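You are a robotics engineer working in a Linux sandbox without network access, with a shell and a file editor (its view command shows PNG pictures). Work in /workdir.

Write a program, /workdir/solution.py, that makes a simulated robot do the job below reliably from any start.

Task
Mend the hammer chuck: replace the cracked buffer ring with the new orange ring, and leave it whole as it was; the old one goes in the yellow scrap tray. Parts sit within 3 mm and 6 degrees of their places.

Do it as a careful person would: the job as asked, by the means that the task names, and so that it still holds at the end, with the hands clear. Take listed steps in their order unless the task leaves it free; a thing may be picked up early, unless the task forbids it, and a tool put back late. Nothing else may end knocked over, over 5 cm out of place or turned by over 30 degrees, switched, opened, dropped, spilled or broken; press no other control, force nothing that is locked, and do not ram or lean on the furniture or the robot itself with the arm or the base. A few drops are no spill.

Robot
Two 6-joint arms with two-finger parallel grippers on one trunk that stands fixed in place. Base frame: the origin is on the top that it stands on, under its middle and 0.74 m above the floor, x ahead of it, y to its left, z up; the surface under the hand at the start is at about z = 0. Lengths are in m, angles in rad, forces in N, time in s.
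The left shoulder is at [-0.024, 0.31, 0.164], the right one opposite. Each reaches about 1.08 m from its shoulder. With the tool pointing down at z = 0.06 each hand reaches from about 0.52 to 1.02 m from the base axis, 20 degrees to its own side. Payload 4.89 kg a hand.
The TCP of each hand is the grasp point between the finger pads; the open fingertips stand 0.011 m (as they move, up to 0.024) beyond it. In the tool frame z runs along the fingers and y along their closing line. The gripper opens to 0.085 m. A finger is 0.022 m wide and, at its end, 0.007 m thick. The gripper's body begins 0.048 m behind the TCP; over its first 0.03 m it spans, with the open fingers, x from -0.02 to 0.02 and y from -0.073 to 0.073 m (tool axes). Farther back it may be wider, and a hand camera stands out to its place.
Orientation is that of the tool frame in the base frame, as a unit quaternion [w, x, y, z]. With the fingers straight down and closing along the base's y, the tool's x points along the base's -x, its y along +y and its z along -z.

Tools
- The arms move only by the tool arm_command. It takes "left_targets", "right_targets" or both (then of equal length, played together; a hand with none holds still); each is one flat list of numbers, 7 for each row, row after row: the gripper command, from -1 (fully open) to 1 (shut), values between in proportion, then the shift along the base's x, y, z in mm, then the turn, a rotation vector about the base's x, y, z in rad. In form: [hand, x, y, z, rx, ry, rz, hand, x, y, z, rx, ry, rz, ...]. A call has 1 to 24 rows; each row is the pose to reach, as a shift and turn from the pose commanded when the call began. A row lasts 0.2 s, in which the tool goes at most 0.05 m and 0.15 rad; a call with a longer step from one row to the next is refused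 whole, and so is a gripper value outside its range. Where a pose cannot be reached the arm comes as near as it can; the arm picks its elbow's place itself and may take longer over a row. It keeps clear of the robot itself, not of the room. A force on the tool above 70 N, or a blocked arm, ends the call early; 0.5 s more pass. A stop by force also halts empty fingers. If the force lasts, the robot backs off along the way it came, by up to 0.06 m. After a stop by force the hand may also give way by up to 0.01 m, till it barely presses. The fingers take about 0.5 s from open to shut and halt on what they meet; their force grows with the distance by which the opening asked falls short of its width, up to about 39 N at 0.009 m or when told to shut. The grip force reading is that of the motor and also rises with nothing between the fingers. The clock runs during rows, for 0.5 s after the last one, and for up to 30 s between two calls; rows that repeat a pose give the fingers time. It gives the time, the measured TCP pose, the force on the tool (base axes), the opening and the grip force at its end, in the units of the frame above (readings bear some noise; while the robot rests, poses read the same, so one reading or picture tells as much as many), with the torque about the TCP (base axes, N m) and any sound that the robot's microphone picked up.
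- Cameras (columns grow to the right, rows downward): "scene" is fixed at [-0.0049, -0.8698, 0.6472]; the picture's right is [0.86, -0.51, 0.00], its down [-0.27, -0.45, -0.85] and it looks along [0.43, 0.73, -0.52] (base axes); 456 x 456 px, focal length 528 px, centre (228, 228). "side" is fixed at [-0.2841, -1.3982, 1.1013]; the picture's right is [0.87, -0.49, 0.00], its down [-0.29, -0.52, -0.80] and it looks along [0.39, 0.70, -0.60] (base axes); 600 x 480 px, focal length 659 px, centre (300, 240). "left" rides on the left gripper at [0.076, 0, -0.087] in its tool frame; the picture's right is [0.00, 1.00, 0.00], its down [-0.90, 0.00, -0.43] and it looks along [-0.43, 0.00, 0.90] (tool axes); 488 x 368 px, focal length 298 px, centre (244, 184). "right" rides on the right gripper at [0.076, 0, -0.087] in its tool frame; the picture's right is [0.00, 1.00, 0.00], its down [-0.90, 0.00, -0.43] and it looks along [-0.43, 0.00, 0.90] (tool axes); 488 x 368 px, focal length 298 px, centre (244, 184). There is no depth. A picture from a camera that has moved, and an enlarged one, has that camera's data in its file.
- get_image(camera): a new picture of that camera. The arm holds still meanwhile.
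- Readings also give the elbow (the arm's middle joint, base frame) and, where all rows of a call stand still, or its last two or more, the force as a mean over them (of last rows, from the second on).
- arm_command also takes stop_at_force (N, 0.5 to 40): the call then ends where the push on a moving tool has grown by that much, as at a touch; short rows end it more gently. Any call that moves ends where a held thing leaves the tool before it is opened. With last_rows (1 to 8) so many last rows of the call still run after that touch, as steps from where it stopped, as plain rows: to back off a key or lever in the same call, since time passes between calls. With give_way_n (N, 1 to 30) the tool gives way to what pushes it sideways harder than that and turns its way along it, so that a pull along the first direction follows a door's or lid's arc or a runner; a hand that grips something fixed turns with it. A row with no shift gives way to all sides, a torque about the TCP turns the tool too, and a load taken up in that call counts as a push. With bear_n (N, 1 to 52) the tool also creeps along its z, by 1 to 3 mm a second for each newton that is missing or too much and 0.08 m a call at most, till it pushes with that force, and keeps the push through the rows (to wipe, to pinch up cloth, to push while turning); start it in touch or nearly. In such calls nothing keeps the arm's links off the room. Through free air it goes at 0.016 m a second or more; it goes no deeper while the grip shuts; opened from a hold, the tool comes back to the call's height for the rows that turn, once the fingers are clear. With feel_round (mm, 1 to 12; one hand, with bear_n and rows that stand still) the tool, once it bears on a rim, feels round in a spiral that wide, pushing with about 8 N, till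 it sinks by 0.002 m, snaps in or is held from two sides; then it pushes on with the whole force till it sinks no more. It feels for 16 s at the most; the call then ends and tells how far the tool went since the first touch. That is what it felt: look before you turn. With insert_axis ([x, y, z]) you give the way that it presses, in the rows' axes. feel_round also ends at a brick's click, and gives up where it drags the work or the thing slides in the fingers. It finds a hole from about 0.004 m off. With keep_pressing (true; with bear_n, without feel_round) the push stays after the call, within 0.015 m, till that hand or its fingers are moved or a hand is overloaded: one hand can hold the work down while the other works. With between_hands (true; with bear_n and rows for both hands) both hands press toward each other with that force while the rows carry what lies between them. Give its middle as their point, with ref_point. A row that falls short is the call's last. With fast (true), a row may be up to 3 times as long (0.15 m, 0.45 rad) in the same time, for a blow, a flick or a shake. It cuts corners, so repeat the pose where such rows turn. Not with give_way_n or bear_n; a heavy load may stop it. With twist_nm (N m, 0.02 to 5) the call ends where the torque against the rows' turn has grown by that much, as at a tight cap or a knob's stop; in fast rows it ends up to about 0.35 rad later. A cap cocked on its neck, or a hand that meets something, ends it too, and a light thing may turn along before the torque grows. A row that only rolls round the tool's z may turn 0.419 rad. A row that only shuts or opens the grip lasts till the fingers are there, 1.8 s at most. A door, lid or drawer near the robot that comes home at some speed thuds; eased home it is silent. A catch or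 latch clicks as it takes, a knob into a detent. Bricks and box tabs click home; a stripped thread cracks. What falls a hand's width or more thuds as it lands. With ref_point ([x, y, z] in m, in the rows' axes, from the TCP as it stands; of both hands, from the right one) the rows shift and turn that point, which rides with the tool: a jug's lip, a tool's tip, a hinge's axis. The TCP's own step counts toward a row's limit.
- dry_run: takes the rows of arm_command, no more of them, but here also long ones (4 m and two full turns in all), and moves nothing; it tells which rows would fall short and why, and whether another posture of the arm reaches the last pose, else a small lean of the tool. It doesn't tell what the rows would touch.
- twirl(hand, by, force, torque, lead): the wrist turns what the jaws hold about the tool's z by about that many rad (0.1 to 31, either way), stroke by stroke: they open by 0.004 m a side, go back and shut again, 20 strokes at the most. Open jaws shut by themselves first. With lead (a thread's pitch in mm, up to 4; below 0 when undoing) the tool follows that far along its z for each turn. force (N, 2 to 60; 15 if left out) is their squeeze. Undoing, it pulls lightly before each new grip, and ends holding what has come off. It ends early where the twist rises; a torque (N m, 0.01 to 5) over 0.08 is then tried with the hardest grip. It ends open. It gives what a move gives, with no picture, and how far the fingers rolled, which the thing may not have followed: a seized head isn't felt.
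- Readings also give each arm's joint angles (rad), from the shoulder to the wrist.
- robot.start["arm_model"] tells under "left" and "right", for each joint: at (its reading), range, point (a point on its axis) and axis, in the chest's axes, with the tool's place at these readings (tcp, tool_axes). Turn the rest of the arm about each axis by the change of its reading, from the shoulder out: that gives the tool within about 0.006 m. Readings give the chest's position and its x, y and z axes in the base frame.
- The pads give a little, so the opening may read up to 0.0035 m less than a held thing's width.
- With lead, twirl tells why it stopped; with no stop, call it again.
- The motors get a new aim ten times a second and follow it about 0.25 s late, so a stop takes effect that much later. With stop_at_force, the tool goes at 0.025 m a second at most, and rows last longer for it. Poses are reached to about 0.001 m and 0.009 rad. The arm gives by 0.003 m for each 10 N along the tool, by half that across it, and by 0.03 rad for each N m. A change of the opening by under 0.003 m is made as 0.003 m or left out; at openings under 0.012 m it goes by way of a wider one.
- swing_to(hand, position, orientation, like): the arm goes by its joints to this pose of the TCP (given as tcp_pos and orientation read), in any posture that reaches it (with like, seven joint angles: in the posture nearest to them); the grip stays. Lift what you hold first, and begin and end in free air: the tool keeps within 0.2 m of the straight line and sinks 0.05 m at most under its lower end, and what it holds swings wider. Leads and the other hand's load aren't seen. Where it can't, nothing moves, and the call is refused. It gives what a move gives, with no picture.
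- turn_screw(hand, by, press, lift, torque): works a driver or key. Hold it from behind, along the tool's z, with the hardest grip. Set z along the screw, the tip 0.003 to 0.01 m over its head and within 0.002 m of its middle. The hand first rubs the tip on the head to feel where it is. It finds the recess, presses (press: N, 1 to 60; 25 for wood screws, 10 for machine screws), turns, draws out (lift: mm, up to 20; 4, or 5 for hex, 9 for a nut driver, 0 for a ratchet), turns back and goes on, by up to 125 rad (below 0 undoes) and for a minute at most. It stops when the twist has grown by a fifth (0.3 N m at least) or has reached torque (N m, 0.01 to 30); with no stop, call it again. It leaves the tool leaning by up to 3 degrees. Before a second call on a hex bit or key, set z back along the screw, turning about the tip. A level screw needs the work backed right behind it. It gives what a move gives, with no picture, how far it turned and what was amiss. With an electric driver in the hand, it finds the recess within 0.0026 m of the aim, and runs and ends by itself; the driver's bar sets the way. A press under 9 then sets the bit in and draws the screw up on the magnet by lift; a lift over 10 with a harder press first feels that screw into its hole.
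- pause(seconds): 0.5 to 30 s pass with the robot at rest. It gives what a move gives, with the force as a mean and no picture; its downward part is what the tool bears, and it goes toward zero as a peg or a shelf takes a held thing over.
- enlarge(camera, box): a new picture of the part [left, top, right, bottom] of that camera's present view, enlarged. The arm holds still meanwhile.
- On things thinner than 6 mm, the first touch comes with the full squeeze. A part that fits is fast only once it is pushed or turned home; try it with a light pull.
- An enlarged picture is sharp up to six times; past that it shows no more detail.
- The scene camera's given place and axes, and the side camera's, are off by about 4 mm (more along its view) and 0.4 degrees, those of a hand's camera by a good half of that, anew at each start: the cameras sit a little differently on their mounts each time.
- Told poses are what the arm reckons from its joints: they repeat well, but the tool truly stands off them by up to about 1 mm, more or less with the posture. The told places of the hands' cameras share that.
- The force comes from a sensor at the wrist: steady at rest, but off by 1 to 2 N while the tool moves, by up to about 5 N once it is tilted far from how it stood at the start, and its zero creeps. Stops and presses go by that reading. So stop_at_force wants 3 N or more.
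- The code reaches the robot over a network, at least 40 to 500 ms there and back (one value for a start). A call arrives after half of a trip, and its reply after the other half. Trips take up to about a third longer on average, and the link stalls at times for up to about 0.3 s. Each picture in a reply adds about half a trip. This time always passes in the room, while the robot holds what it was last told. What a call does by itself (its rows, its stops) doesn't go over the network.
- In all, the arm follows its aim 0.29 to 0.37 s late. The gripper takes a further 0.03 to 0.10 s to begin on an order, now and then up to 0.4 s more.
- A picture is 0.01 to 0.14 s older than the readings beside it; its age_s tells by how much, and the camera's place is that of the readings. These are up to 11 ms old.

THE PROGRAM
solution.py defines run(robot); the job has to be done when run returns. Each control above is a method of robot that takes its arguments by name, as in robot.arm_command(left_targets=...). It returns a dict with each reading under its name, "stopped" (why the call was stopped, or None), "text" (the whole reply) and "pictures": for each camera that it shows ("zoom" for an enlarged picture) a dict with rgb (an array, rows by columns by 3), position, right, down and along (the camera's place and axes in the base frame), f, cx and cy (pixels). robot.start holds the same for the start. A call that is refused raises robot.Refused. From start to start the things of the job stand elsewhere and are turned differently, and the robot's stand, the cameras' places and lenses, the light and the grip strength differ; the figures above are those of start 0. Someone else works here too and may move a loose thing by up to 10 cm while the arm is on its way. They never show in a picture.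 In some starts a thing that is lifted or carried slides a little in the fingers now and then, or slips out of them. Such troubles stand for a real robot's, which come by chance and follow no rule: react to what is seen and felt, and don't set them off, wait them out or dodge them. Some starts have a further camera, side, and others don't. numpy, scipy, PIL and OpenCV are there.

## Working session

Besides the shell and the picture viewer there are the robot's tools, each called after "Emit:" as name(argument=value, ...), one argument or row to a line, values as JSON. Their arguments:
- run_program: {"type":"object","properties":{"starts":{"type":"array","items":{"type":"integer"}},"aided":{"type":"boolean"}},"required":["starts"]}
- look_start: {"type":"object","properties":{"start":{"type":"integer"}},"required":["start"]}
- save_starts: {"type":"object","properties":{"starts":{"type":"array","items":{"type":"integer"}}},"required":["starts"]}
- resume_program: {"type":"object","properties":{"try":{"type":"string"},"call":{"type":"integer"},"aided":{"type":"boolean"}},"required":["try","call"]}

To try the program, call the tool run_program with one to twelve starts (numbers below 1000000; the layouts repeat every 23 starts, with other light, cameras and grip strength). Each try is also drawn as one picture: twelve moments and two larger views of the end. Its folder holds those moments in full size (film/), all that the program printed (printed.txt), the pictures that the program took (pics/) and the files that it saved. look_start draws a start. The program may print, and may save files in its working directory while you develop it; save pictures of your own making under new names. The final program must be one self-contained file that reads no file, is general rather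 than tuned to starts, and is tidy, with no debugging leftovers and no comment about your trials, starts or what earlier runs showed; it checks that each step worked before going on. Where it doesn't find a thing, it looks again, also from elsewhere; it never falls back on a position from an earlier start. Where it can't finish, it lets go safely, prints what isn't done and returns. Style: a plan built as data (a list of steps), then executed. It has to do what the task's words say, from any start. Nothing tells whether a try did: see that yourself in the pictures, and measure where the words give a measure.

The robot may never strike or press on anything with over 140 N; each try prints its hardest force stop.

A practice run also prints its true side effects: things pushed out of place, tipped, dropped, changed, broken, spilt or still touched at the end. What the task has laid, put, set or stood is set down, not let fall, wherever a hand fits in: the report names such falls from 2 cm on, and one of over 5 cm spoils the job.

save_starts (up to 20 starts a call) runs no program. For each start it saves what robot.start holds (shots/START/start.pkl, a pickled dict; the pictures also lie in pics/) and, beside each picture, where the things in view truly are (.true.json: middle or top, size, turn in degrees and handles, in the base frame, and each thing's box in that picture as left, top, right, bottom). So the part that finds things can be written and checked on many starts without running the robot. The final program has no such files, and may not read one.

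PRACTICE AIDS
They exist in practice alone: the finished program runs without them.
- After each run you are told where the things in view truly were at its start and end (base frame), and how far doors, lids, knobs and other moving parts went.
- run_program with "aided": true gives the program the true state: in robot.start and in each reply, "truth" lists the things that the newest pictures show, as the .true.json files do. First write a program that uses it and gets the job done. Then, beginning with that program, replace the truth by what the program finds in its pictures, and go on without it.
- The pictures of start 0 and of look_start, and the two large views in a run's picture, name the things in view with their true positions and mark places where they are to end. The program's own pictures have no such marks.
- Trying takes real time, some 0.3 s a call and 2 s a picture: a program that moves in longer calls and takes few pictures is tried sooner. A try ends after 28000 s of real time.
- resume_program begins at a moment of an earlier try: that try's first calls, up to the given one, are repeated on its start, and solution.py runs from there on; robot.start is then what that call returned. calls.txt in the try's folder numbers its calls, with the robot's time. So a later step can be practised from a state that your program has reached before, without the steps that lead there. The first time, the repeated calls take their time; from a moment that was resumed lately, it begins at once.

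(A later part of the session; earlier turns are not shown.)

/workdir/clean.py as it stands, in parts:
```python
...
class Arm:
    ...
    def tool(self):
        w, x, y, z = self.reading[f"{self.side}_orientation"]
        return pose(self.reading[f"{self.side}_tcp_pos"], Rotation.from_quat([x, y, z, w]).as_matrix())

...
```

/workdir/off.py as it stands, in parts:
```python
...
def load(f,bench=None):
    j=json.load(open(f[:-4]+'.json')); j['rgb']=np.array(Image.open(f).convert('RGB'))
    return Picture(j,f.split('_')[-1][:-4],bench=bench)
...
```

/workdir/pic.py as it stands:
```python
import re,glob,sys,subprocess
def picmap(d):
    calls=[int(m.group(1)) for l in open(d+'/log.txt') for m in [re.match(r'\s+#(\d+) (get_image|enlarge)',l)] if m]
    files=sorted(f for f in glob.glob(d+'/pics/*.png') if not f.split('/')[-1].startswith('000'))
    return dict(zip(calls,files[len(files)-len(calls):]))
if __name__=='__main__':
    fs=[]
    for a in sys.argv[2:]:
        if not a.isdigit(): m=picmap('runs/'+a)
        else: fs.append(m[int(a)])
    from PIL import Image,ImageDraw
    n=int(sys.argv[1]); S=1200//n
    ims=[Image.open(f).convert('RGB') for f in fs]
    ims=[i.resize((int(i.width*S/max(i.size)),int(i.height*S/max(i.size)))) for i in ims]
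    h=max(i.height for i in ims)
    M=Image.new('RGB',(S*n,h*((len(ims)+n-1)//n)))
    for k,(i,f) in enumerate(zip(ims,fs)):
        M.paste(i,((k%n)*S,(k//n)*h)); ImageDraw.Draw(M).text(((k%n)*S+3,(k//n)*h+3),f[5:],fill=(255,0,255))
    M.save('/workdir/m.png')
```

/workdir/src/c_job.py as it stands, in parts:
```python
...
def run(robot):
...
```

```bash
cd /workdir; cat > lg.sh <<'E'
#!/bin/bash
# lg.sh run  : compact log
grep -v "^fit\|enlarge\|get_image\|take_over" runs/$1/log.txt | sed 's/stopped in row \([0-9]*\) ([a-z]* hand): the force on the tool changed by as much as was asked.*/TOUCH/; s/{.stop_at_force.: /{/; s/F \[[^]]*\] //' | cut -c1-${2:-150}
E
chmod +x lg.sh; ./lg.sh 053_start26 | grep -n "tray" | head -8;  grep -n "^fit" runs/053_start26/log.txt | head -12; ./lg.sh 053_start26 | awk '/^bring \[.stop/{p=1} p{print}' | head -12; echo ==== 24; ./lg.sh 053_start24 220 | awk '/^bring \[.stop/{p=1} p{print}' | awk '/dry/{c++; if(c>2) next} !/dry/{c=0} {print}' | head -70
```

```text
97:spot ['tray'] True (168.2 -596.7 15.0) az1.00 ERR(-0.8 1.3 0.0) tilt0 2 1.2s
99:spot ['tray'] True (167.8 -596.3 15.0) az1.00 ERR(-1.2 1.7 0.0) tilt0 2 1.2s
101:spot ['tray'] True (168.5 -596.8 15.0) az1.00 ERR(-0.5 1.2 0.0) tilt0 2 1.3s
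103:spot ['tray'] True (168.4 -596.5 15.0) az1.00 ERR(-0.6 1.5 0.0) tilt0 2 1.3s
105:spot ['tray'] True (167.8 -596.3 15.0) az1.00 ERR(-1.2 1.7 -0.0) tilt0 2 1.2s
107:spot ['tray'] True (168.3 -596.7 15.0) az1.00 ERR(-0.7 1.3 0.0) tilt0 2 1.2s
109:spot ['tray'] True (167.4 -596.2 15.0) az1.00 ERR(-1.6 1.8 -0.0) tilt0 2 1.3s
111:spot ['tray'] True (167.9 -596.4 15.0) az1.00 ERR(-1.1 1.6 -0.0) tilt0 2 1.4s
3:fit [] (382.1 -360.5 -1.8) shape 0.77 col 0.94 az1.000 0.1s
5:fit [] (563.9 -502.7 -19.2) shape 0.23 col 0.21 az1.000 0.1s
7:fit [] (117.7 -583.6 6.2) shape 0.17 col 0.69 az1.000 0.1s
10:fit [] (362.8 -534.8 -2.3) shape 0.95 col 0.93 az1.000 0.1s
12:fit [] (362.7 -534.7 -2.4) shape 0.91 col 0.93 az1.000 0.1s
14:fit [] (362.7 -534.7 -2.5) shape 0.95 col 0.93 az1.000 0.1s
17:fit [] (173.6 -606.5 -0.4) shape 0.51 col 0.60 az1.000 0.1s
19:fit [] (173.9 -606.8 0.5) shape 0.50 col 0.59 az1.000 0.1s
21:fit [] (172.8 -603.7 -1.8) shape 0.44 col 0.56 az1.000 0.1s
37:fit [] (378.4 -354.9 0.2) shape 0.73 col 1.00 az1.000 0.1s
38:fit [] (378.4 -354.9 109.1) shape 0.78 col 0.98 az1.000 0.1s
44:fit [] (378.2 -355.0 0.4) shape 0.72 col 1.00 az1.000 0.1s
bring ['stop ring', 'bench'] (None, 'left') 12.4s
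   #139 t226 l (229.6 -363.0 329.5) w85.2 gf0.0   
spot ['tray'] True (168.2 -596.7 15.0) az1.00 ERR(-0.8 1.3 0.0) tilt0 2 1.2s
spot_on_spindle ['cracked ring'] True (378.0 -354.6 69.0) az1.00 ERR(-1.0 1.4 0.0) tilt0 2 0.3s
spot ['tray'] True (167.8 -596.3 15.0) az1.00 ERR(-1.2 1.7 0.0) tilt0 2 1.2s
spot_on_spindle ['cracked ring'] True (378.1 -354.6 69.0) az1.00 ERR(-0.9 1.4 0.0) tilt0 2 0.3s
spot ['tray'] True (168.5 -596.8 15.0) az1.00 ERR(-0.5 1.2 0.0) tilt0 2 1.3s
spot_on_spindle ['cracked ring'] True (378.1 -354.7 69.0) az1.00 ERR(-0.9 1.3 0.0) tilt0 2 0.3s
spot ['tray'] True (168.4 -596.5 15.0) az1.00 ERR(-0.6 1.5 0.0) tilt0 2 1.3s
spot_on_spindle ['cracked ring'] True (378.0 -354.6 69.0) az1.00 ERR(-1.0 1.4 0.0) tilt0 2 0.3s
spot ['tray'] True (167.8 -596.3 15.0) az1.00 ERR(-1.2 1.7 -0.0) tilt0 2 1.2s
spot_on_spindle ['cracked ring'] True (378.1 -354.7 69.0) az1.00 ERR(-0.9 1.3 0.0) tilt0 2 0.3s
==== 24
bring ['stop ring', 'bench'] (None, 'left') 9.0s
   #165 t281 l (205.4 -204.9 189.7) w61.9 gf0.0   
   dry left hand would fall short: row 9, 10, 11, 12, 13, 14, 15, 16, 17, 18 (row 9: the arm would meet the other arm; short by 0.008 m and 0.314 rad; another posture of the arm reaches the last pose)
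   dry left hand would fall short: row 9, 10, 11, 12, 13, 14, 15, 16, 17 (row 9: the arm would meet the other arm; short by 0.011 m and 0.384 rad; no clear posture reaches the last pose from here; it does wi
choose ['cracked ring'] TROUBLE the left hand finds no way to get there
pick ['cracked ring'] TROUBLE the left hand finds no way to get there
spot_on_spindle ['cracked ring'] False (204.8 -334.6 69.0) az1.00 ERR(-0.2 -0.6 0.0) tilt0 2 0.1s
spot ['barrel'] False (204.8 -334.6 64.0) az1.00 ERR(-0.2 -0.6 0.0) tilt0 2 0.0s
   #184 t291 l (204.4 -293.0 330.6) w61.9 gf0.1   
   #185 t294 l (202.6 -324.2 329.9) w61.9 gf0.1   
spot ['barrel'] True (204.9 -334.4 64.0) az1.00 ERR(-0.1 -0.4 0.0) tilt0 2 0.1s
search ['barrel'] None (204.9 -334.4 64.0) az1.00 ERR(-0.1 -0.4 0.0) tilt0 2 0.6s
   #189 t297 l (205.3 -334.3 189.8) w61.9 gf0.2   
spot_on_spindle ['cracked ring'] True (205.0 -334.7 69.0) az1.00 ERR(0.0 -0.7 0.0) tilt0 2 0.2s
   #192 t299 l (205.3 -334.2 189.9) w61.9 gf0.0   
choose ['cracked ring'] (205.0 -334.7 81.5) yaw -2.88 tilt (0.0 -0.0 0.0) 0.1s
   #194 t304 l (204.8 -334.8 189.5) w61.9 gf0.0   
spot_on_spindle ['cracked ring'] True (204.9 -334.8 69.0) az1.00 ERR(-0.1 -0.8 0.0) tilt0 2 0.2s
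   #197 t306 l (204.8 -334.8 190.5) w61.9 gf0.2   
   #198 t311 l (204.7 -334.7 81.7) w61.9 gf0.0 {7}  
   #199 t313 l (204.7 -334.6 81.7) w47.6 gf1.5   
   #200 t318 l (205.2 -334.6 189.3) w47.3 gf1.0 {8}  
   #201 t320 l (205.1 -334.7 189.3) w28.9 gf29.7   
look_in_hand [] cracked ring hold (0.0 0.6 26.1) lean -1.3 w28.9 ERR(0.0 1.3 -101.1) tilt0 0.8s
pick ['cracked ring'] (None, 'left') 1.2s
   dry left hand would fall short: row 8, 9, 10, 11, 12, 13 (row 8: the arm would meet the other arm; short by 0.029 m and 0.035 rad; another posture of the arm reaches the last pose)
   dry left hand would fall short: row 8, 9, 10, 11, 12, 13 (row 8: the arm would meet the other arm; short by 0.028 m and 0.035 rad; another posture of the arm reaches the last pose)
choose ['cracked ring', 'tray'] TROUBLE the left hand finds no way to get there
discard [] TROUBLE the left hand finds no way to get there
   #229 t328 l (205.1 -334.7 189.4) w28.9 gf29.5   
look_in_hand [] cracked ring hold (-0.1 0.6 26.2) lean -1.4 w28.9 ERR(-0.1 1.3 -101.2) tilt0 0.8s
   dry left hand would fall short: row 4, 5, 6, 7, 8, 9, 10, 11, 12, 13, 14 (row 4: the arm would meet the other arm; short by 0.022 m and 0.087 rad; another posture of the arm reaches the last pose)
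   dry left hand would fall short: row 5, 6, 7, 8, 9, 10, 11, 12, 13, 14, 15, 16 (row 5: the arm would meet the other arm; short by 0.01 m and 0.157 rad; another posture of the arm reaches the last pose)
choose ['cracked ring'] TROUBLE the left hand finds no way to get there
choose ['cracked ring'] (275.3 -149.1 26.2) yaw -2.62 tilt (-0.7 1.2 0.0) 0.1s
   #236 t333 l (231.8 -173.8 189.8) w28.9 gf30.4   
confirm [] True 0.0s
   #238 t335 l (275.4 -149.1 190.6) w28.9 gf30.0   
   #239 t340 l (275.8 -149.1 90.3) w0.0 gf26.2 {8} stopped in row 19 (left hand): the held thing left the tool; the commanded pose is now the 
set_aside [] TROUBLE it slipped out of the fingers
   #240 t343 l (275.6 -149.0 190.0) w0.0 gf26.2   
   #241 t344 l (276.1 -149.6 189.7) w0.0 gf26.2   
   #242 t345 l (276.1 -149.6 189.7) w0.0 gf26.2   
   #243 t347 l (276.1 -149.6 189.7) w59.8 gf0.0   
spot ['cracked ring'] False (276.2 -150.3 170.5) az1.00 ERR(71.2 183.7 101.5) tilt0 1 1.7s
   #249 t358 l (424.3 186.3 359.9) w59.8 gf0.1   
   #250 t360 l (420.5 246.5 360.2) w59.8 gf0.2   
   #251 t362 r (500.6 -329.3 399.9) w61.9 gf0.1   
choose ['cracked ring'] (285.1 -188.6 22.5) yaw 1.57 tilt (0.0 -0.0 0.0) 0.2s
   #253 t363 r (500.6 -329.2 399.8) w61.9 gf0.0 {10}  
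   #254 t367 r (285.1 -188.9 190.1) w61.9 gf0.0   
spot ['cracked ring'] True (287.4 -186.6 7.0) az1.00 ERR(82.4 147.4 -62.0) tilt0 1 0.6s
   #258 t372 r (286.7 -186.6 189.9) w61.9 gf0.1   
   #262 t377 r (325.2 -219.6 190.0) w61.9 gf0.0   
   #266 t382 r (287.7 -186.8 189.7) w61.9 gf0.1   
   #270 t389 r (291.7 -150.7 190.0) w61.9 gf0.2   
   #271 t392 r (292.7 -137.4 190.8) w61.9 gf0.0   
   #275 t397 r (287.7 -186.7 189.9) w61.9 gf0.1   
calibrate ['cracked ring'] (1.7 -1.4 -0.4)(0.8 1.8 -0.9) 3.9s
choose ['cracked ring'] (287.4 -186.6 22.5) yaw 1.57 tilt (0.0 -0.0 0.0) 0.2s
   #279 t402 r (287.1 -186.3 189.5) w61.9 gf0.1   
spot ['cracked ring'] True (285.1 -188.2 7.0) az1.00 ERR(80.1 145.8 -62.0) tilt0 1 0.3s
   #282 t409 r (284.8 -188.1 72.9) w61.9 gf0.1 {7}  
spot ['cracked ring'] True (284.9 -188.1 7.0) az1.00 ERR(79.9 145.9 -62.0) tilt0 1 0.3s
   #285 t411 r (285.0 -188.3 71.7) w61.9 gf0.1   
   #286 t415 r (285.1 -187.9 22.9) w61.9 gf0.0 {7}  
   #287 t417 r (285.2 -187.9 23.5) w43.2 gf2.9   
   #288 t421 r (284.7 -188.1 189.5) w43.2 gf2.4   
   #289 t423 r (284.8 -188.0 189.9) w29.2 gf29.4   
look_in_hand [] cracked ring hold (-0.2 0.6 25.5) lean -0.5 w29.2 ERR(-146.2 -79.1 -102.6) tilt0 0.7s
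```

```bash
cd /workdir && ./lg.sh 053_start24 130 | grep " r (\|DROP\|TROUBLE\|^bring\|^search" | head -42; echo ...; ./lg.sh 053_start24 150 | awk '/dry/{c++; if(c>1) next} !/dry/{c=0} {print}' | tail -28
```

```text
   #13 t18 r (476.2 -319.5 400.2) w85.3 gf0.0   
   #14 t20 r (500.6 -329.3 400.0) w85.3 gf0.1 {10}  
bring ['dust cap', 'bench'] (None, 'left') 4.0s
bring ['grip sleeve', 'bench'] (None, 'left') 2.5s
set_aside [] TROUBLE it slipped out of the fingers
DROP stop ring (233.5 -251.3 190.2) 0.0
set_aside [] TROUBLE dropped by the harness
bring ['stop ring', 'bench'] (None, 'left') 9.0s
choose ['cracked ring'] TROUBLE the left hand finds no way to get there
pick ['cracked ring'] TROUBLE the left hand finds no way to get there
search ['barrel'] None (204.9 -334.4 64.0) az1.00 ERR(-0.1 -0.4 0.0) tilt0 2 0.6s
choose ['cracked ring', 'tray'] TROUBLE the left hand finds no way to get there
discard [] TROUBLE the left hand finds no way to get there
choose ['cracked ring'] TROUBLE the left hand finds no way to get there
set_aside [] TROUBLE it slipped out of the fingers
   #251 t362 r (500.6 -329.3 399.9) w61.9 gf0.1   
   #253 t363 r (500.6 -329.2 399.8) w61.9 gf0.0 {10}  
   #254 t367 r (285.1 -188.9 190.1) w61.9 gf0.0   
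   #258 t372 r (286.7 -186.6 189.9) w61.9 gf0.1   
   #262 t377 r (325.2 -219.6 190.0) w61.9 gf0.0   
   #266 t382 r (287.7 -186.8 189.7) w61.9 gf0.1   
   #270 t389 r (291.7 -150.7 190.0) w61.9 gf0.2   
   #271 t392 r (292.7 -137.4 190.8) w61.9 gf0.0   
   #275 t397 r (287.7 -186.7 189.9) w61.9 gf0.1   
   #279 t402 r (287.1 -186.3 189.5) w61.9 gf0.1   
   #282 t409 r (284.8 -188.1 72.9) w61.9 gf0.1 {7}  
   #285 t411 r (285.0 -188.3 71.7) w61.9 gf0.1   
   #286 t415 r (285.1 -187.9 22.9) w61.9 gf0.0 {7}  
   #287 t417 r (285.2 -187.9 23.5) w43.2 gf2.9   
   #288 t421 r (284.7 -188.1 189.5) w43.2 gf2.4   
   #289 t423 r (284.8 -188.0 189.9) w29.2 gf29.4   
   #293 t427 r (288.4 -101.8 189.0) w29.2 gf29.3   
   #295 t429 r (275.6 -150.8 190.7) w29.2 gf29.6   
   #296 t434 r (275.4 -150.5 75.5) w29.2 gf29.8 {8}  
   #297 t439 r (275.8 -150.8 26.2) w29.2 gf29.2 {4} TOUCH
   #298 t441 r (275.8 -150.8 26.2) w59.8 gf0.2   
   #299 t446 r (275.3 -151.0 190.1) w59.8 gf0.0   
   #300 t447 r (275.3 -150.8 190.1) w59.8 gf0.0   
   #303 t450 r (275.3 -150.8 190.1) w63.2 gf0.0   
   #305 t452 r (276.6 -150.5 189.8) w63.2 gf0.0   
   #308 t458 r (275.8 -151.6 72.5) w63.2 gf0.0 {7}  
   #311 t460 r (275.3 -150.0 72.7) w63.2 gf0.1   
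...
set_aside [] (None, 'right') 0.2s
spot ['cracked ring'] True (275.7 -150.8 7.0) az1.00 ERR(70.7 183.2 -62.0) tilt0 1 0.3s
   #698 t1197 r (276.6 -151.1 189.7) w63.2 gf0.1   
choose ['cracked ring'] (275.7 -150.8 22.5) yaw 1.31 tilt (0.0 -0.0 0.0) 0.2s
   #700 t1199 r (275.8 -150.7 190.5) w63.2 gf0.1   
spot ['cracked ring'] True (275.5 -150.8 7.0) az1.00 ERR(70.5 183.2 -62.0) tilt0 1 0.3s
   #703 t1205 r (275.3 -150.7 72.5) w63.2 gf0.1 {7}  
spot ['cracked ring'] True (275.5 -150.6 7.0) az1.00 ERR(70.5 183.4 -62.0) tilt0 1 0.3s
   #706 t1208 r (275.2 -150.7 72.6) w63.2 gf0.1   
   #707 t1212 r (275.7 -150.6 22.1) w63.2 gf0.0 {7}  
   #708 t1214 r (275.8 -150.5 22.6) w43.2 gf2.5   
   #709 t1218 r (275.4 -150.5 189.9) w42.8 gf3.2   
   #710 t1219 r (276.6 -150.3 189.7) w42.8 gf2.9   
   #711 t1221 r (276.6 -150.3 189.5) w28.9 gf29.4   
look_in_hand [] cracked ring hold (0.2 -0.0 25.2) lean -0.5 w28.9 ERR(-196.2 -22.1 -101.6) tilt0 0.8s
pick ['cracked ring'] (None, 'right') 1.8s
choose ['cracked ring'] (275.0 -150.0 25.2) yaw 1.31 tilt (0.5 -0.1 0.0) 0.1s
   #715 t1224 r (287.5 -101.4 190.1) w28.9 gf29.4   
confirm [] True 0.0s
   #717 t1227 r (274.9 -150.1 190.2) w28.9 gf29.0   
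   #718 t1232 r (275.3 -150.1 75.0) w28.9 gf29.1 {8}  
   #719 t1237 r (275.4 -150.1 26.2) w28.9 gf29.0 {4} TOUCH
   #720 t1239 r (275.4 -150.1 26.1) w59.8 gf0.1   
   #721 t1243 r (274.9 -149.8 190.7) w59.8 gf0.0   
   #722 t1244 r (275.9 -150.4 189.5) w59.8 gf0.1   
set_aside [] (None, 'right') 0.2s
bring ['cracked ring', 'tray'] TROUBLE the cracked ring could not be brought to the tray
   #723 t1248 r (275.8 -150.3 329.5) w59.8 gf0.0   
```

View /workdir/runs/053_start24/film.png

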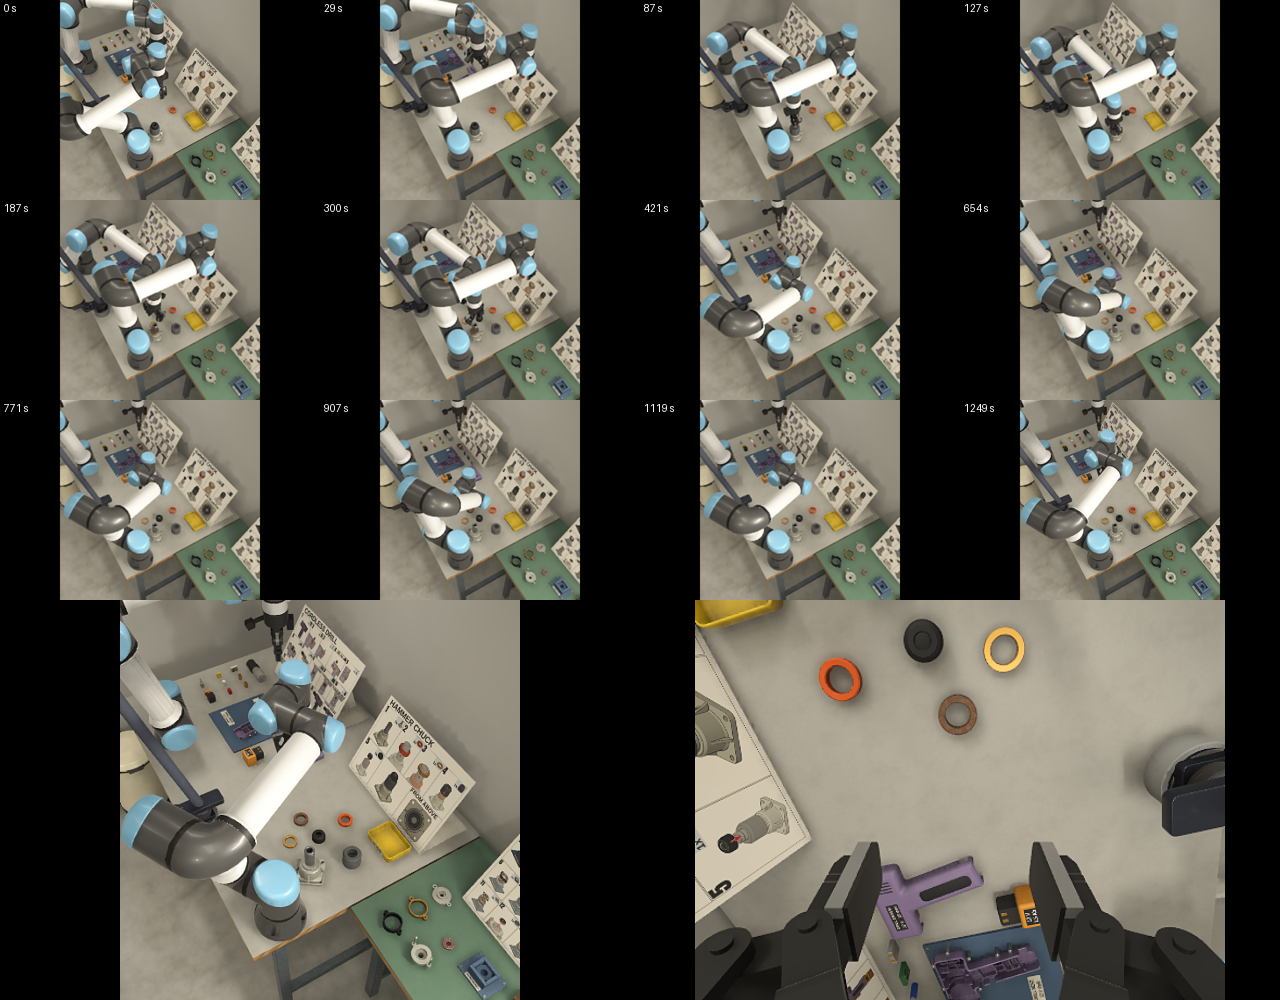

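Emit:
save_starts(
  starts=[24,26,47,70,49,72,2301,2324,2347,2370,2303,2326,2349,2372,2304,2327,2350,2307,2330,2353],
)

```text
shots/24: start.pkl, pics/000_scene.true.json, pics/000_right.true.json, pics/000_left.true.json, pics/000_side.true.json
shots/26: start.pkl, pics/000_scene.true.json, pics/000_right.true.json, pics/000_left.true.json, pics/000_side.true.json
shots/47: start.pkl, pics/000_scene.true.json, pics/000_right.true.json, pics/000_left.true.json, pics/000_side.true.json
shots/70: start.pkl, pics/000_scene.true.json, pics/000_right.true.json, pics/000_left.true.json, pics/000_side.true.json
shots/49: start.pkl, pics/000_scene.true.json, pics/000_right.true.json, pics/000_left.true.json, pics/000_side.true.json
shots/72: start.pkl, pics/000_scene.true.json, pics/000_right.true.json, pics/000_left.true.json, pics/000_side.true.json
shots/2301: start.pkl, pics/000_scene.true.json, pics/000_right.true.json, pics/000_left.true.json, pics/000_side.true.json
shots/2324: start.pkl, pics/000_scene.true.json, pics/000_right.true.json, pics/000_left.true.json, pics/000_side.true.json
shots/2347: start.pkl, pics/000_scene.true.json, pics/000_right.true.json, pics/000_left.true.json, pics/000_side.true.json
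shots/2370: start.pkl, pics/000_scene.true.json, pics/000_right.true.json, pics/000_left.true.json, pics/000_side.true.json
shots/2303: start.pkl, pics/000_scene.true.json, pics/000_right.true.json, pics/000_left.true.json, pics/000_side.true.json
shots/2326: start.pkl, pics/000_scene.true.json, pics/000_right.true.json, pics/000_left.true.json, pics/000_side.true.json
shots/2349: start.pkl, pics/000_scene.true.json, pics/000_right.true.json, pics/000_left.true.json, pics/000_side.true.json
shots/2372: start.pkl, pics/000_scene.true.json, pics/000_right.true.json, pics/000_left.true.json, pics/000_side.true.json
shots/2304: start.pkl, pics/000_scene.true.json, pics/000_right.true.json, pics/000_left.true.json, pics/000_side.true.json
shots/2327: start.pkl, pics/000_scene.true.json, pics/000_right.true.json, pics/000_left.true.json, pics/000_side.true.json
shots/2350: start.pkl, pics/000_scene.true.json, pics/000_right.true.json, pics/000_left.true.json, pics/000_side.true.json
shots/2307: start.pkl, pics/000_scene.true.json, pics/000_right.true.json, pics/000_left.true.json, pics/000_side.true.json
shots/2330: start.pkl, pics/000_scene.true.json, pics/000_right.true.json, pics/000_left.true.json, pics/000_side.true.json
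shots/2353: start.pkl, pics/000_scene.true.json, pics/000_right.true.json, pics/000_left.true.json, pics/000_side.true.json
```

```bash
cd /workdir && cat > e53.py <<'E'
import pickle,glob,json,numpy as np
exec(open('clean.py').read())
class R: pass
for s in sorted((int(d.split('/')[1]) for d in glob.glob('shots/*')),key=lambda s:(s%23,s)):
    r=R(); r.start=pickle.load(open('shots/%d/start.pkl'%s,'rb'))
    T={}
    for f in glob.glob('shots/%d/pics/*.true.json'%s):
        j=json.load(open(f)); 
        for t in (j if isinstance(j,list) else j.get('things',[])): T[t['name']]=t
    a=Arm(r,'right'); l=Arm(r,'left')
    c=T.get('hammer nose barrel',{}).get('centre',[9,9,9])
    d=np.array(c)-a.shoulder
    print(s%23,s,'sh',np.round(a.shoulder[:2],2),'chuck d%.2f b%.2f'%(np.hypot(*d[:2]),np.arctan2(d[1],d[0])),'R',np.round(a.tool[:3,3],2),'h%.2f'%a.heading,'FOLD' if a.folded else '',np.round(r.start['right_joint angles'],1) if a.folded else '','L',np.round(l.tool[:3,3],2),'FOLD' if l.folded else '')
E
python3 e53.py
```

```text
0 0 sh [ 0.06 -0.42] chuck d0.43 b0.69 R [ 0.48 -0.5   0.29] h-0.51   L [ 0.47 -0.06  0.28] 
1 1 sh [ 0.06 -0.42] chuck d0.17 b0.54 R [ 0.3  -0.88  0.45] h2.31 FOLD [ 2.3 -1.   0.   0.4 -0.6  1.6  2.3] L [ 0.39 -0.04  0.3 ] 
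1 24 sh [ 0.06 -0.42] chuck d0.17 b0.54 R [ 0.24 -0.3   0.38] h-0.10   L [ 0.39 -0.05  0.34] 
1 47 sh [ 0.06 -0.42] chuck d0.17 b0.54 R [ 0.23 -0.32  0.37] h-0.18   L [ 0.47 -0.05  0.3 ] 
1 70 sh [ 0.06 -0.42] chuck d0.17 b0.54 R [ 0.2  -0.62  0.37] h2.75 FOLD [ 2.8 -1.4  0.   1.7  0.3  1.6  2.8] L [ 0.47 -0.02  0.28] 
1 2301 sh [ 0.06 -0.42] chuck d0.17 b0.54 R [ 0.33 -0.34  0.39] h-0.22   L [ 0.56 -0.    0.31] 
1 2324 sh [ 0.06 -0.42] chuck d0.17 b0.54 R [ 0.21 -0.62  0.46] h2.76 FOLD [ 2.8 -1.2  0.   1.4  0.2  1.6  2.8] L [ 0.47 -0.04  0.29] 
1 2347 sh [ 0.06 -0.42] chuck d0.17 b0.54 R [ 0.24 -0.3   0.38] h-0.11   L [ 0.38 -0.06  0.34] 
1 2370 sh [ 0.06 -0.42] chuck d0.17 b0.54 R [ 0.21 -0.62  0.33] h2.75 FOLD [ 2.8 -1.5  0.   1.8  0.3  1.6  2.8] L [ 0.39 -0.03  0.34] 
2 2 sh [ 0.06 -0.42] chuck d0.44 b0.64 R [ 0.42 -0.48  0.29] h-0.55   L [ 0.38 -0.06  0.38] 
3 3 sh [ 0.06 -0.42] chuck d0.33 b0.20 R [ 0.31 -0.79  0.3 ] h-1.27   L [ 0.47 -0.05  0.3 ] 
3 26 sh [ 0.06 -0.42] chuck d0.33 b0.20 R [ 0.32 -0.79  0.37] h-1.27   L [ 0.38 -0.07  0.3 ] 
3 49 sh [ 0.06 -0.42] chuck d0.33 b0.20 R [ 0.4  -0.54  0.34] h-0.72   L [ 0.56 -0.01  0.35] 
3 72 sh [ 0.06 -0.42] chuck d0.33 b0.20 R [ 0.4  -0.52  0.39] h-0.66   L [ 0.39 -0.05  0.31] 
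3 2303 sh [ 0.06 -0.42] chuck d0.33 b0.20 R [ 0.32 -0.79  0.37] h-1.27   L [ 0.47 -0.06  0.29] 
3 2326 sh [ 0.06 -0.42] chuck d0.33 b0.20 R [ 0.49 -0.52  0.28] h-0.55   L [ 0.56 -0.01  0.32] 
3 2349 sh [ 0.06 -0.42] chuck d0.33 b0.20 R [ 0.46 -0.54  0.34] h-0.61   L [ 0.39 -0.01  0.38] 
3 2372 sh [ 0.06 -0.42] chuck d0.33 b0.20 R [ 0.42 -0.49  0.32] h-0.56   L [ 0.56 -0.03  0.34] 
4 4 sh [ 0.06 -0.42] chuck d0.23 b0.04 R [ 0.17 -0.81  0.44] h2.18 FOLD [ 2.2 -1.2  0.   1.  -0.2  1.6  2.2] L [ 0.56 -0.01  0.35] 
4 2304 sh [ 0.06 -0.42] chuck d0.23 b0.04 R [ 0.35 -0.84  0.33] h-1.24   L [ 0.48 -0.01  0.3 ] 
4 2327 sh [ 0.06 -0.42] chuck d0.23 b0.04 R [ 0.17 -0.81  0.4 ] h2.19 FOLD [ 2.2 -1.3  0.   1.1 -0.2  1.6  2.2] L [ 0.39 -0.03  0.35] 
4 2350 sh [ 0.06 -0.42] chuck d0.23 b0.04 R [ 0.18 -0.82  0.45] h2.19 FOLD [ 2.2 -1.2  0.   1.  -0.2  1.6  2.2] L [ 0.38 -0.06  0.29] 
5 5 sh [ 0.06 -0.42] chuck d0.37 b0.17 R [ 0.51 -0.55  0.37] h-0.57   L [ 0.39 -0.03  0.37] 
5 74 sh [ 0.06 -0.42] chuck d0.37 b0.17 R [ 0.41 -0.61  0.39] h-0.83   L [ 0.38 -0.06  0.34] 
6 6 sh [ 0.06 -0.42] chuck d0.44 b0.70 R [ 0.45 -0.54  0.3 ] h-0.64   L [ 0.56 -0.04  0.31] 
7 7 sh [ 0.06 -0.42] chuck d0.29 b0.98 R [ 0.38 -0.53  0.32] h-0.75   L [ 0.47 -0.04  0.28] 
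7 2307 sh [ 0.06 -0.42] chuck d0.29 b0.98 R [ 0.44 -0.55  0.33] h-0.68   L [ 0.47 -0.09  0.35] 
7 2330 sh [ 0.06 -0.42] chuck d0.29 b0.98 R [ 0.48 -0.57  0.29] h-0.66   L [ 0.38 -0.05  0.31] 
7 2353 sh [ 0.06 -0.42] chuck d0.29 b0.98 R [ 0.46 -0.51  0.37] h-0.56   L [ 0.56 -0.04  0.31] 
8 8 sh [ 0.06 -0.42] chuck d0.34 b0.22 R [ 0.51 -0.28  0.29] h0.01   L [ 0.38 -0.06  0.29] 
9 9 sh [ 0.06 -0.42] chuck d0.40 b0.57 R [ 0.42 -0.57  0.37] h-0.75   L [ 0.47 -0.08  0.35] 
10 10 sh [ 0.06 -0.42] chuck d0.36 b0.67 R [ 0.43 -0.59  0.31] h-0.76   L [ 0.38 -0.06  0.31] 
11 11 sh [ 0.06 -0.42] chuck d0.33 b0.75 R [ 0.44 -0.61  0.34] h-0.78   L [ 0.39 -0.03  0.37] 
12 12 sh [ 0.06 -0.42] chuck d0.36 b0.58 R [ 0.46 -0.5   0.34] h-0.53   L [ 0.38 -0.07  0.37] 
13 13 sh [ 0.06 -0.42] chuck d0.42 b0.71 R [ 0.42 -0.61  0.29] h-0.81   L [ 0.47 -0.09  0.33] 
13 82 sh [ 0.06 -0.42] chuck d0.42 b0.71 R [ 0.49 -0.62  0.36] h-0.73   L [ 0.56 -0.05  0.32] 
14 14 sh [ 0.06 -0.42] chuck d0.37 b0.37 R [ 0.42 -0.6   0.38] h-0.81   L [ 0.38 -0.06  0.31] 
15 15 sh [ 0.06 -0.42] chuck d0.30 b0.33 R [ 0.42 -0.53  0.34] h-0.67   L [ 0.39 -0.02  0.38] 
16 16 sh [ 0.06 -0.42] chuck d0.36 b0.39 R [ 0.45 -0.54  0.31] h-0.63   L [ 0.39 -0.02  0.38] 
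17 17 sh [ 0.06 -0.42] chuck d0.35 b0.19 R [ 0.37 -0.49  0.35] h-0.65   L [ 0.39 -0.02  0.36] 
18 18 sh [ 0.06 -0.42] chuck d0.34 b0.65 R [ 0.44 -0.61  0.39] h-0.77   L [ 0.38 -0.06  0.37] 
19 19 sh [ 0.06 -0.42] chuck d0.25 b0.13 R [ 0.39 -0.45  0.35] h-0.49   L [ 0.47 -0.02  0.3 ] 
20 20 sh [ 0.06 -0.42] chuck d0.44 b0.57 R [ 0.44 -0.49  0.32] h-0.55   L [ 0.38 -0.08  0.35] 
21 21 sh [ 0.06 -0.42] chuck d0.36 b0.71 R [ 0.46 -0.53  0.37] h-0.59   L [ 0.38 -0.06  0.36] 
22 22 sh [ 0.06 -0.42] chuck d0.48 b0.70 R [ 0.41 -0.44  0.36] h-0.46   L [0.56 0.02 0.32] 
22 68 sh [ 0.06 -0.42] chuck d0.48 b0.70 R [ 0.58 -0.51  0.33] h-0.44   L [ 0.39 -0.04  0.35] 
```

```bash
cd /workdir && for s in 29 30; do ./lg.sh 053_start$s 150 | grep -B7 -m1 "neither"; ./lg.sh 053_start$s 150 | tail -5; done; ./lg.sh 053_start31 130 | awk '/DROP/{p=1} p{print}' | head -42; python3 - <<'E'
from pic import picmap
import subprocess
a=[]
for r in ('053_start29','053_start30'):
    m=sorted(picmap('runs/'+r)); a+=[r,str(m[-2]),str(m[-1])]
m=picmap('runs/053_start31'); k=[c for c in sorted(m) if 'zoom' not in m[c]]
a+=['053_start31']+[str(c) for c in k[-4:]]
subprocess.run(['python3','pic.py','4']+a)
E
```

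```text
spot ['stop ring'] True (429.9 -333.4 20.3) az0.84 ERR(1.9 -1.4 -0.7) tilt34 2 3.4s
spot ['stop ring'] True (429.8 -333.4 20.4) az0.84 ERR(1.8 -1.4 -0.6) tilt34 2 3.2s
spot ['stop ring'] True (429.9 -333.4 20.3) az0.84 ERR(1.9 -1.4 -0.7) tilt34 2 3.3s
spot ['stop ring'] True (429.8 -333.4 20.4) az0.83 ERR(1.8 -1.4 -0.6) tilt34 2 3.4s
bring ['stop ring', 'spindle'] TROUBLE the stop ring could not be brought to the spindle
spot ['cracked ring'] True (288.9 -321.9 23.9) az0.00 ERR(0.9 0.1 -0.1) tilt90 1 0.4s
spot ['cracked ring'] True (289.0 -321.8 23.9) az0.00 ERR(1.0 0.2 -0.1) tilt90 1 0.4s
spot ['cracked ring'] True (288.9 -321.9 23.9) az0.00 ERR(0.9 0.1 -0.1) tilt90 1 0.4s
bring ['cracked ring', 'tray'] TROUBLE the cracked ring could not be brought to the tray
   #190 t271 r (274.0 -336.5 330.0) w59.9 gf0.1   
DROP grip sleeve (379.1 -298.7 189.9) 0.0
   #90 t138 r (391.4 -260.0 190.1) w85.3 gf0.2   
set_aside [] TROUBLE dropped by the harness
   #91 t140 r (391.4 -260.1 190.0) w0.0 gf28.2   
   #92 t142 r (391.4 -260.1 190.1) w69.9 gf0.1   
spot ['grip sleeve'] False (391.6 -260.6 179.9) az1.00 ERR(325.6 -215.6 150.9) tilt90 3 8.4s
   #99 t194 r (395.5 -347.0 189.9) w69.9 gf0.0   
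spot_on_spindle ['grip sleeve'] False (391.6 -260.6 179.9) az1.00 ERR(325.6 -215.6 150.9) tilt90 3 0.8s
   #110 t281 r (500.0 -519.3 329.9) w69.9 gf0.2   
spot ['grip sleeve'] False (531.8 -519.9 35.2) az-0.78 ERR(465.8 -474.9 6.2) tilt90 3 10.9s
search ['grip sleeve'] None (653.2 -821.3 28.9) az0.00 ERR(587.2 -776.3 -0.1) tilt90 3 93.4s
   #116 t334 r (500.0 -519.2 329.9) w73.2 gf0.1   
choose ['grip sleeve'] (645.7 -825.4 43.0) yaw 0.51 tilt (15.3 -27.5 0.0) 0.1s
   #118 t335 r (500.0 -519.2 329.9) w73.2 gf0.1   
   #119 t348 r (627.7 -745.4 223.0) w73.7 gf1.1 {10} TOUCH
   #120 t353 r (499.3 -518.4 328.4) w73.2 gf0.1   
pick ['grip sleeve'] TROUBLE the hand met something on its way
spot ['grip sleeve'] True (664.0 -845.8 28.9) az0.00 ERR(598.0 -800.8 -0.1) tilt90 3 10.6s
   #123 t366 r (499.4 -518.7 328.4) w73.2 gf0.0   
choose ['grip sleeve'] (662.1 -846.9 45.3) yaw 0.50 tilt (3.6 -6.5 0.0) 0.1s
   #125 t367 r (499.4 -518.7 328.4) w73.2 gf0.1   
   #126 t381 r (645.2 -771.6 216.7) w73.2 gf0.1 {10} TOUCH
   #127 t386 r (509.1 -526.9 323.2) w73.2 gf0.0   
   #128 t388 r (498.5 -519.3 328.7) w73.2 gf0.0   
pick ['grip sleeve'] TROUBLE the hand met something on its way
spot ['grip sleeve'] True (658.4 -837.5 28.9) az0.00 ERR(592.4 -792.5 -0.1) tilt90 3 11.4s
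   #131 t401 r (498.7 -519.2 328.6) w73.2 gf0.1   
choose ['grip sleeve'] (647.5 -843.4 39.8) yaw -2.64 tilt (23.3 -42.7 0.0) 0.1s
   #133 t403 r (498.7 -519.2 328.6) w73.2 gf0.1   
   #134 t416 r (632.7 -766.2 217.9) w73.2 gf0.0 {10} TOUCH
   #135 t422 r (498.4 -518.6 328.8) w73.2 gf0.1   
pick ['grip sleeve'] TROUBLE the hand met something on its way
   #136 t423 r (498.5 -518.8 328.6) w73.2 gf0.1   
spot ['grip sleeve'] False (658.4 -837.5 28.9) az0.00 ERR(592.4 -792.5 -0.1) tilt90 3 10.9s
   #142 t474 r (498.5 -518.9 328.7) w73.2 gf0.1   
choose ['grip sleeve'] (649.9 -838.7 43.9) yaw -2.64 tilt (11.7 -21.7 0.0) 0.1s
   #144 t475 r (498.5 -518.9 328.7) w73.2 gf0.1   
   #145 t488 r (633.6 -762.2 218.3) w73.2 gf0.0 {10} TOUCH
   #146 t494 r (498.8 -518.6 328.3) w73.2 gf0.1   
pick ['grip sleeve'] TROUBLE the hand met something on its way
   #147 t495 r (498.8 -518.5 328.1) w73.2 gf0.1   
spot ['grip sleeve'] True (657.2 -840.7 28.9) az0.00 ERR(591.2 -795.7 -0.1) tilt90 3 10.6s
```

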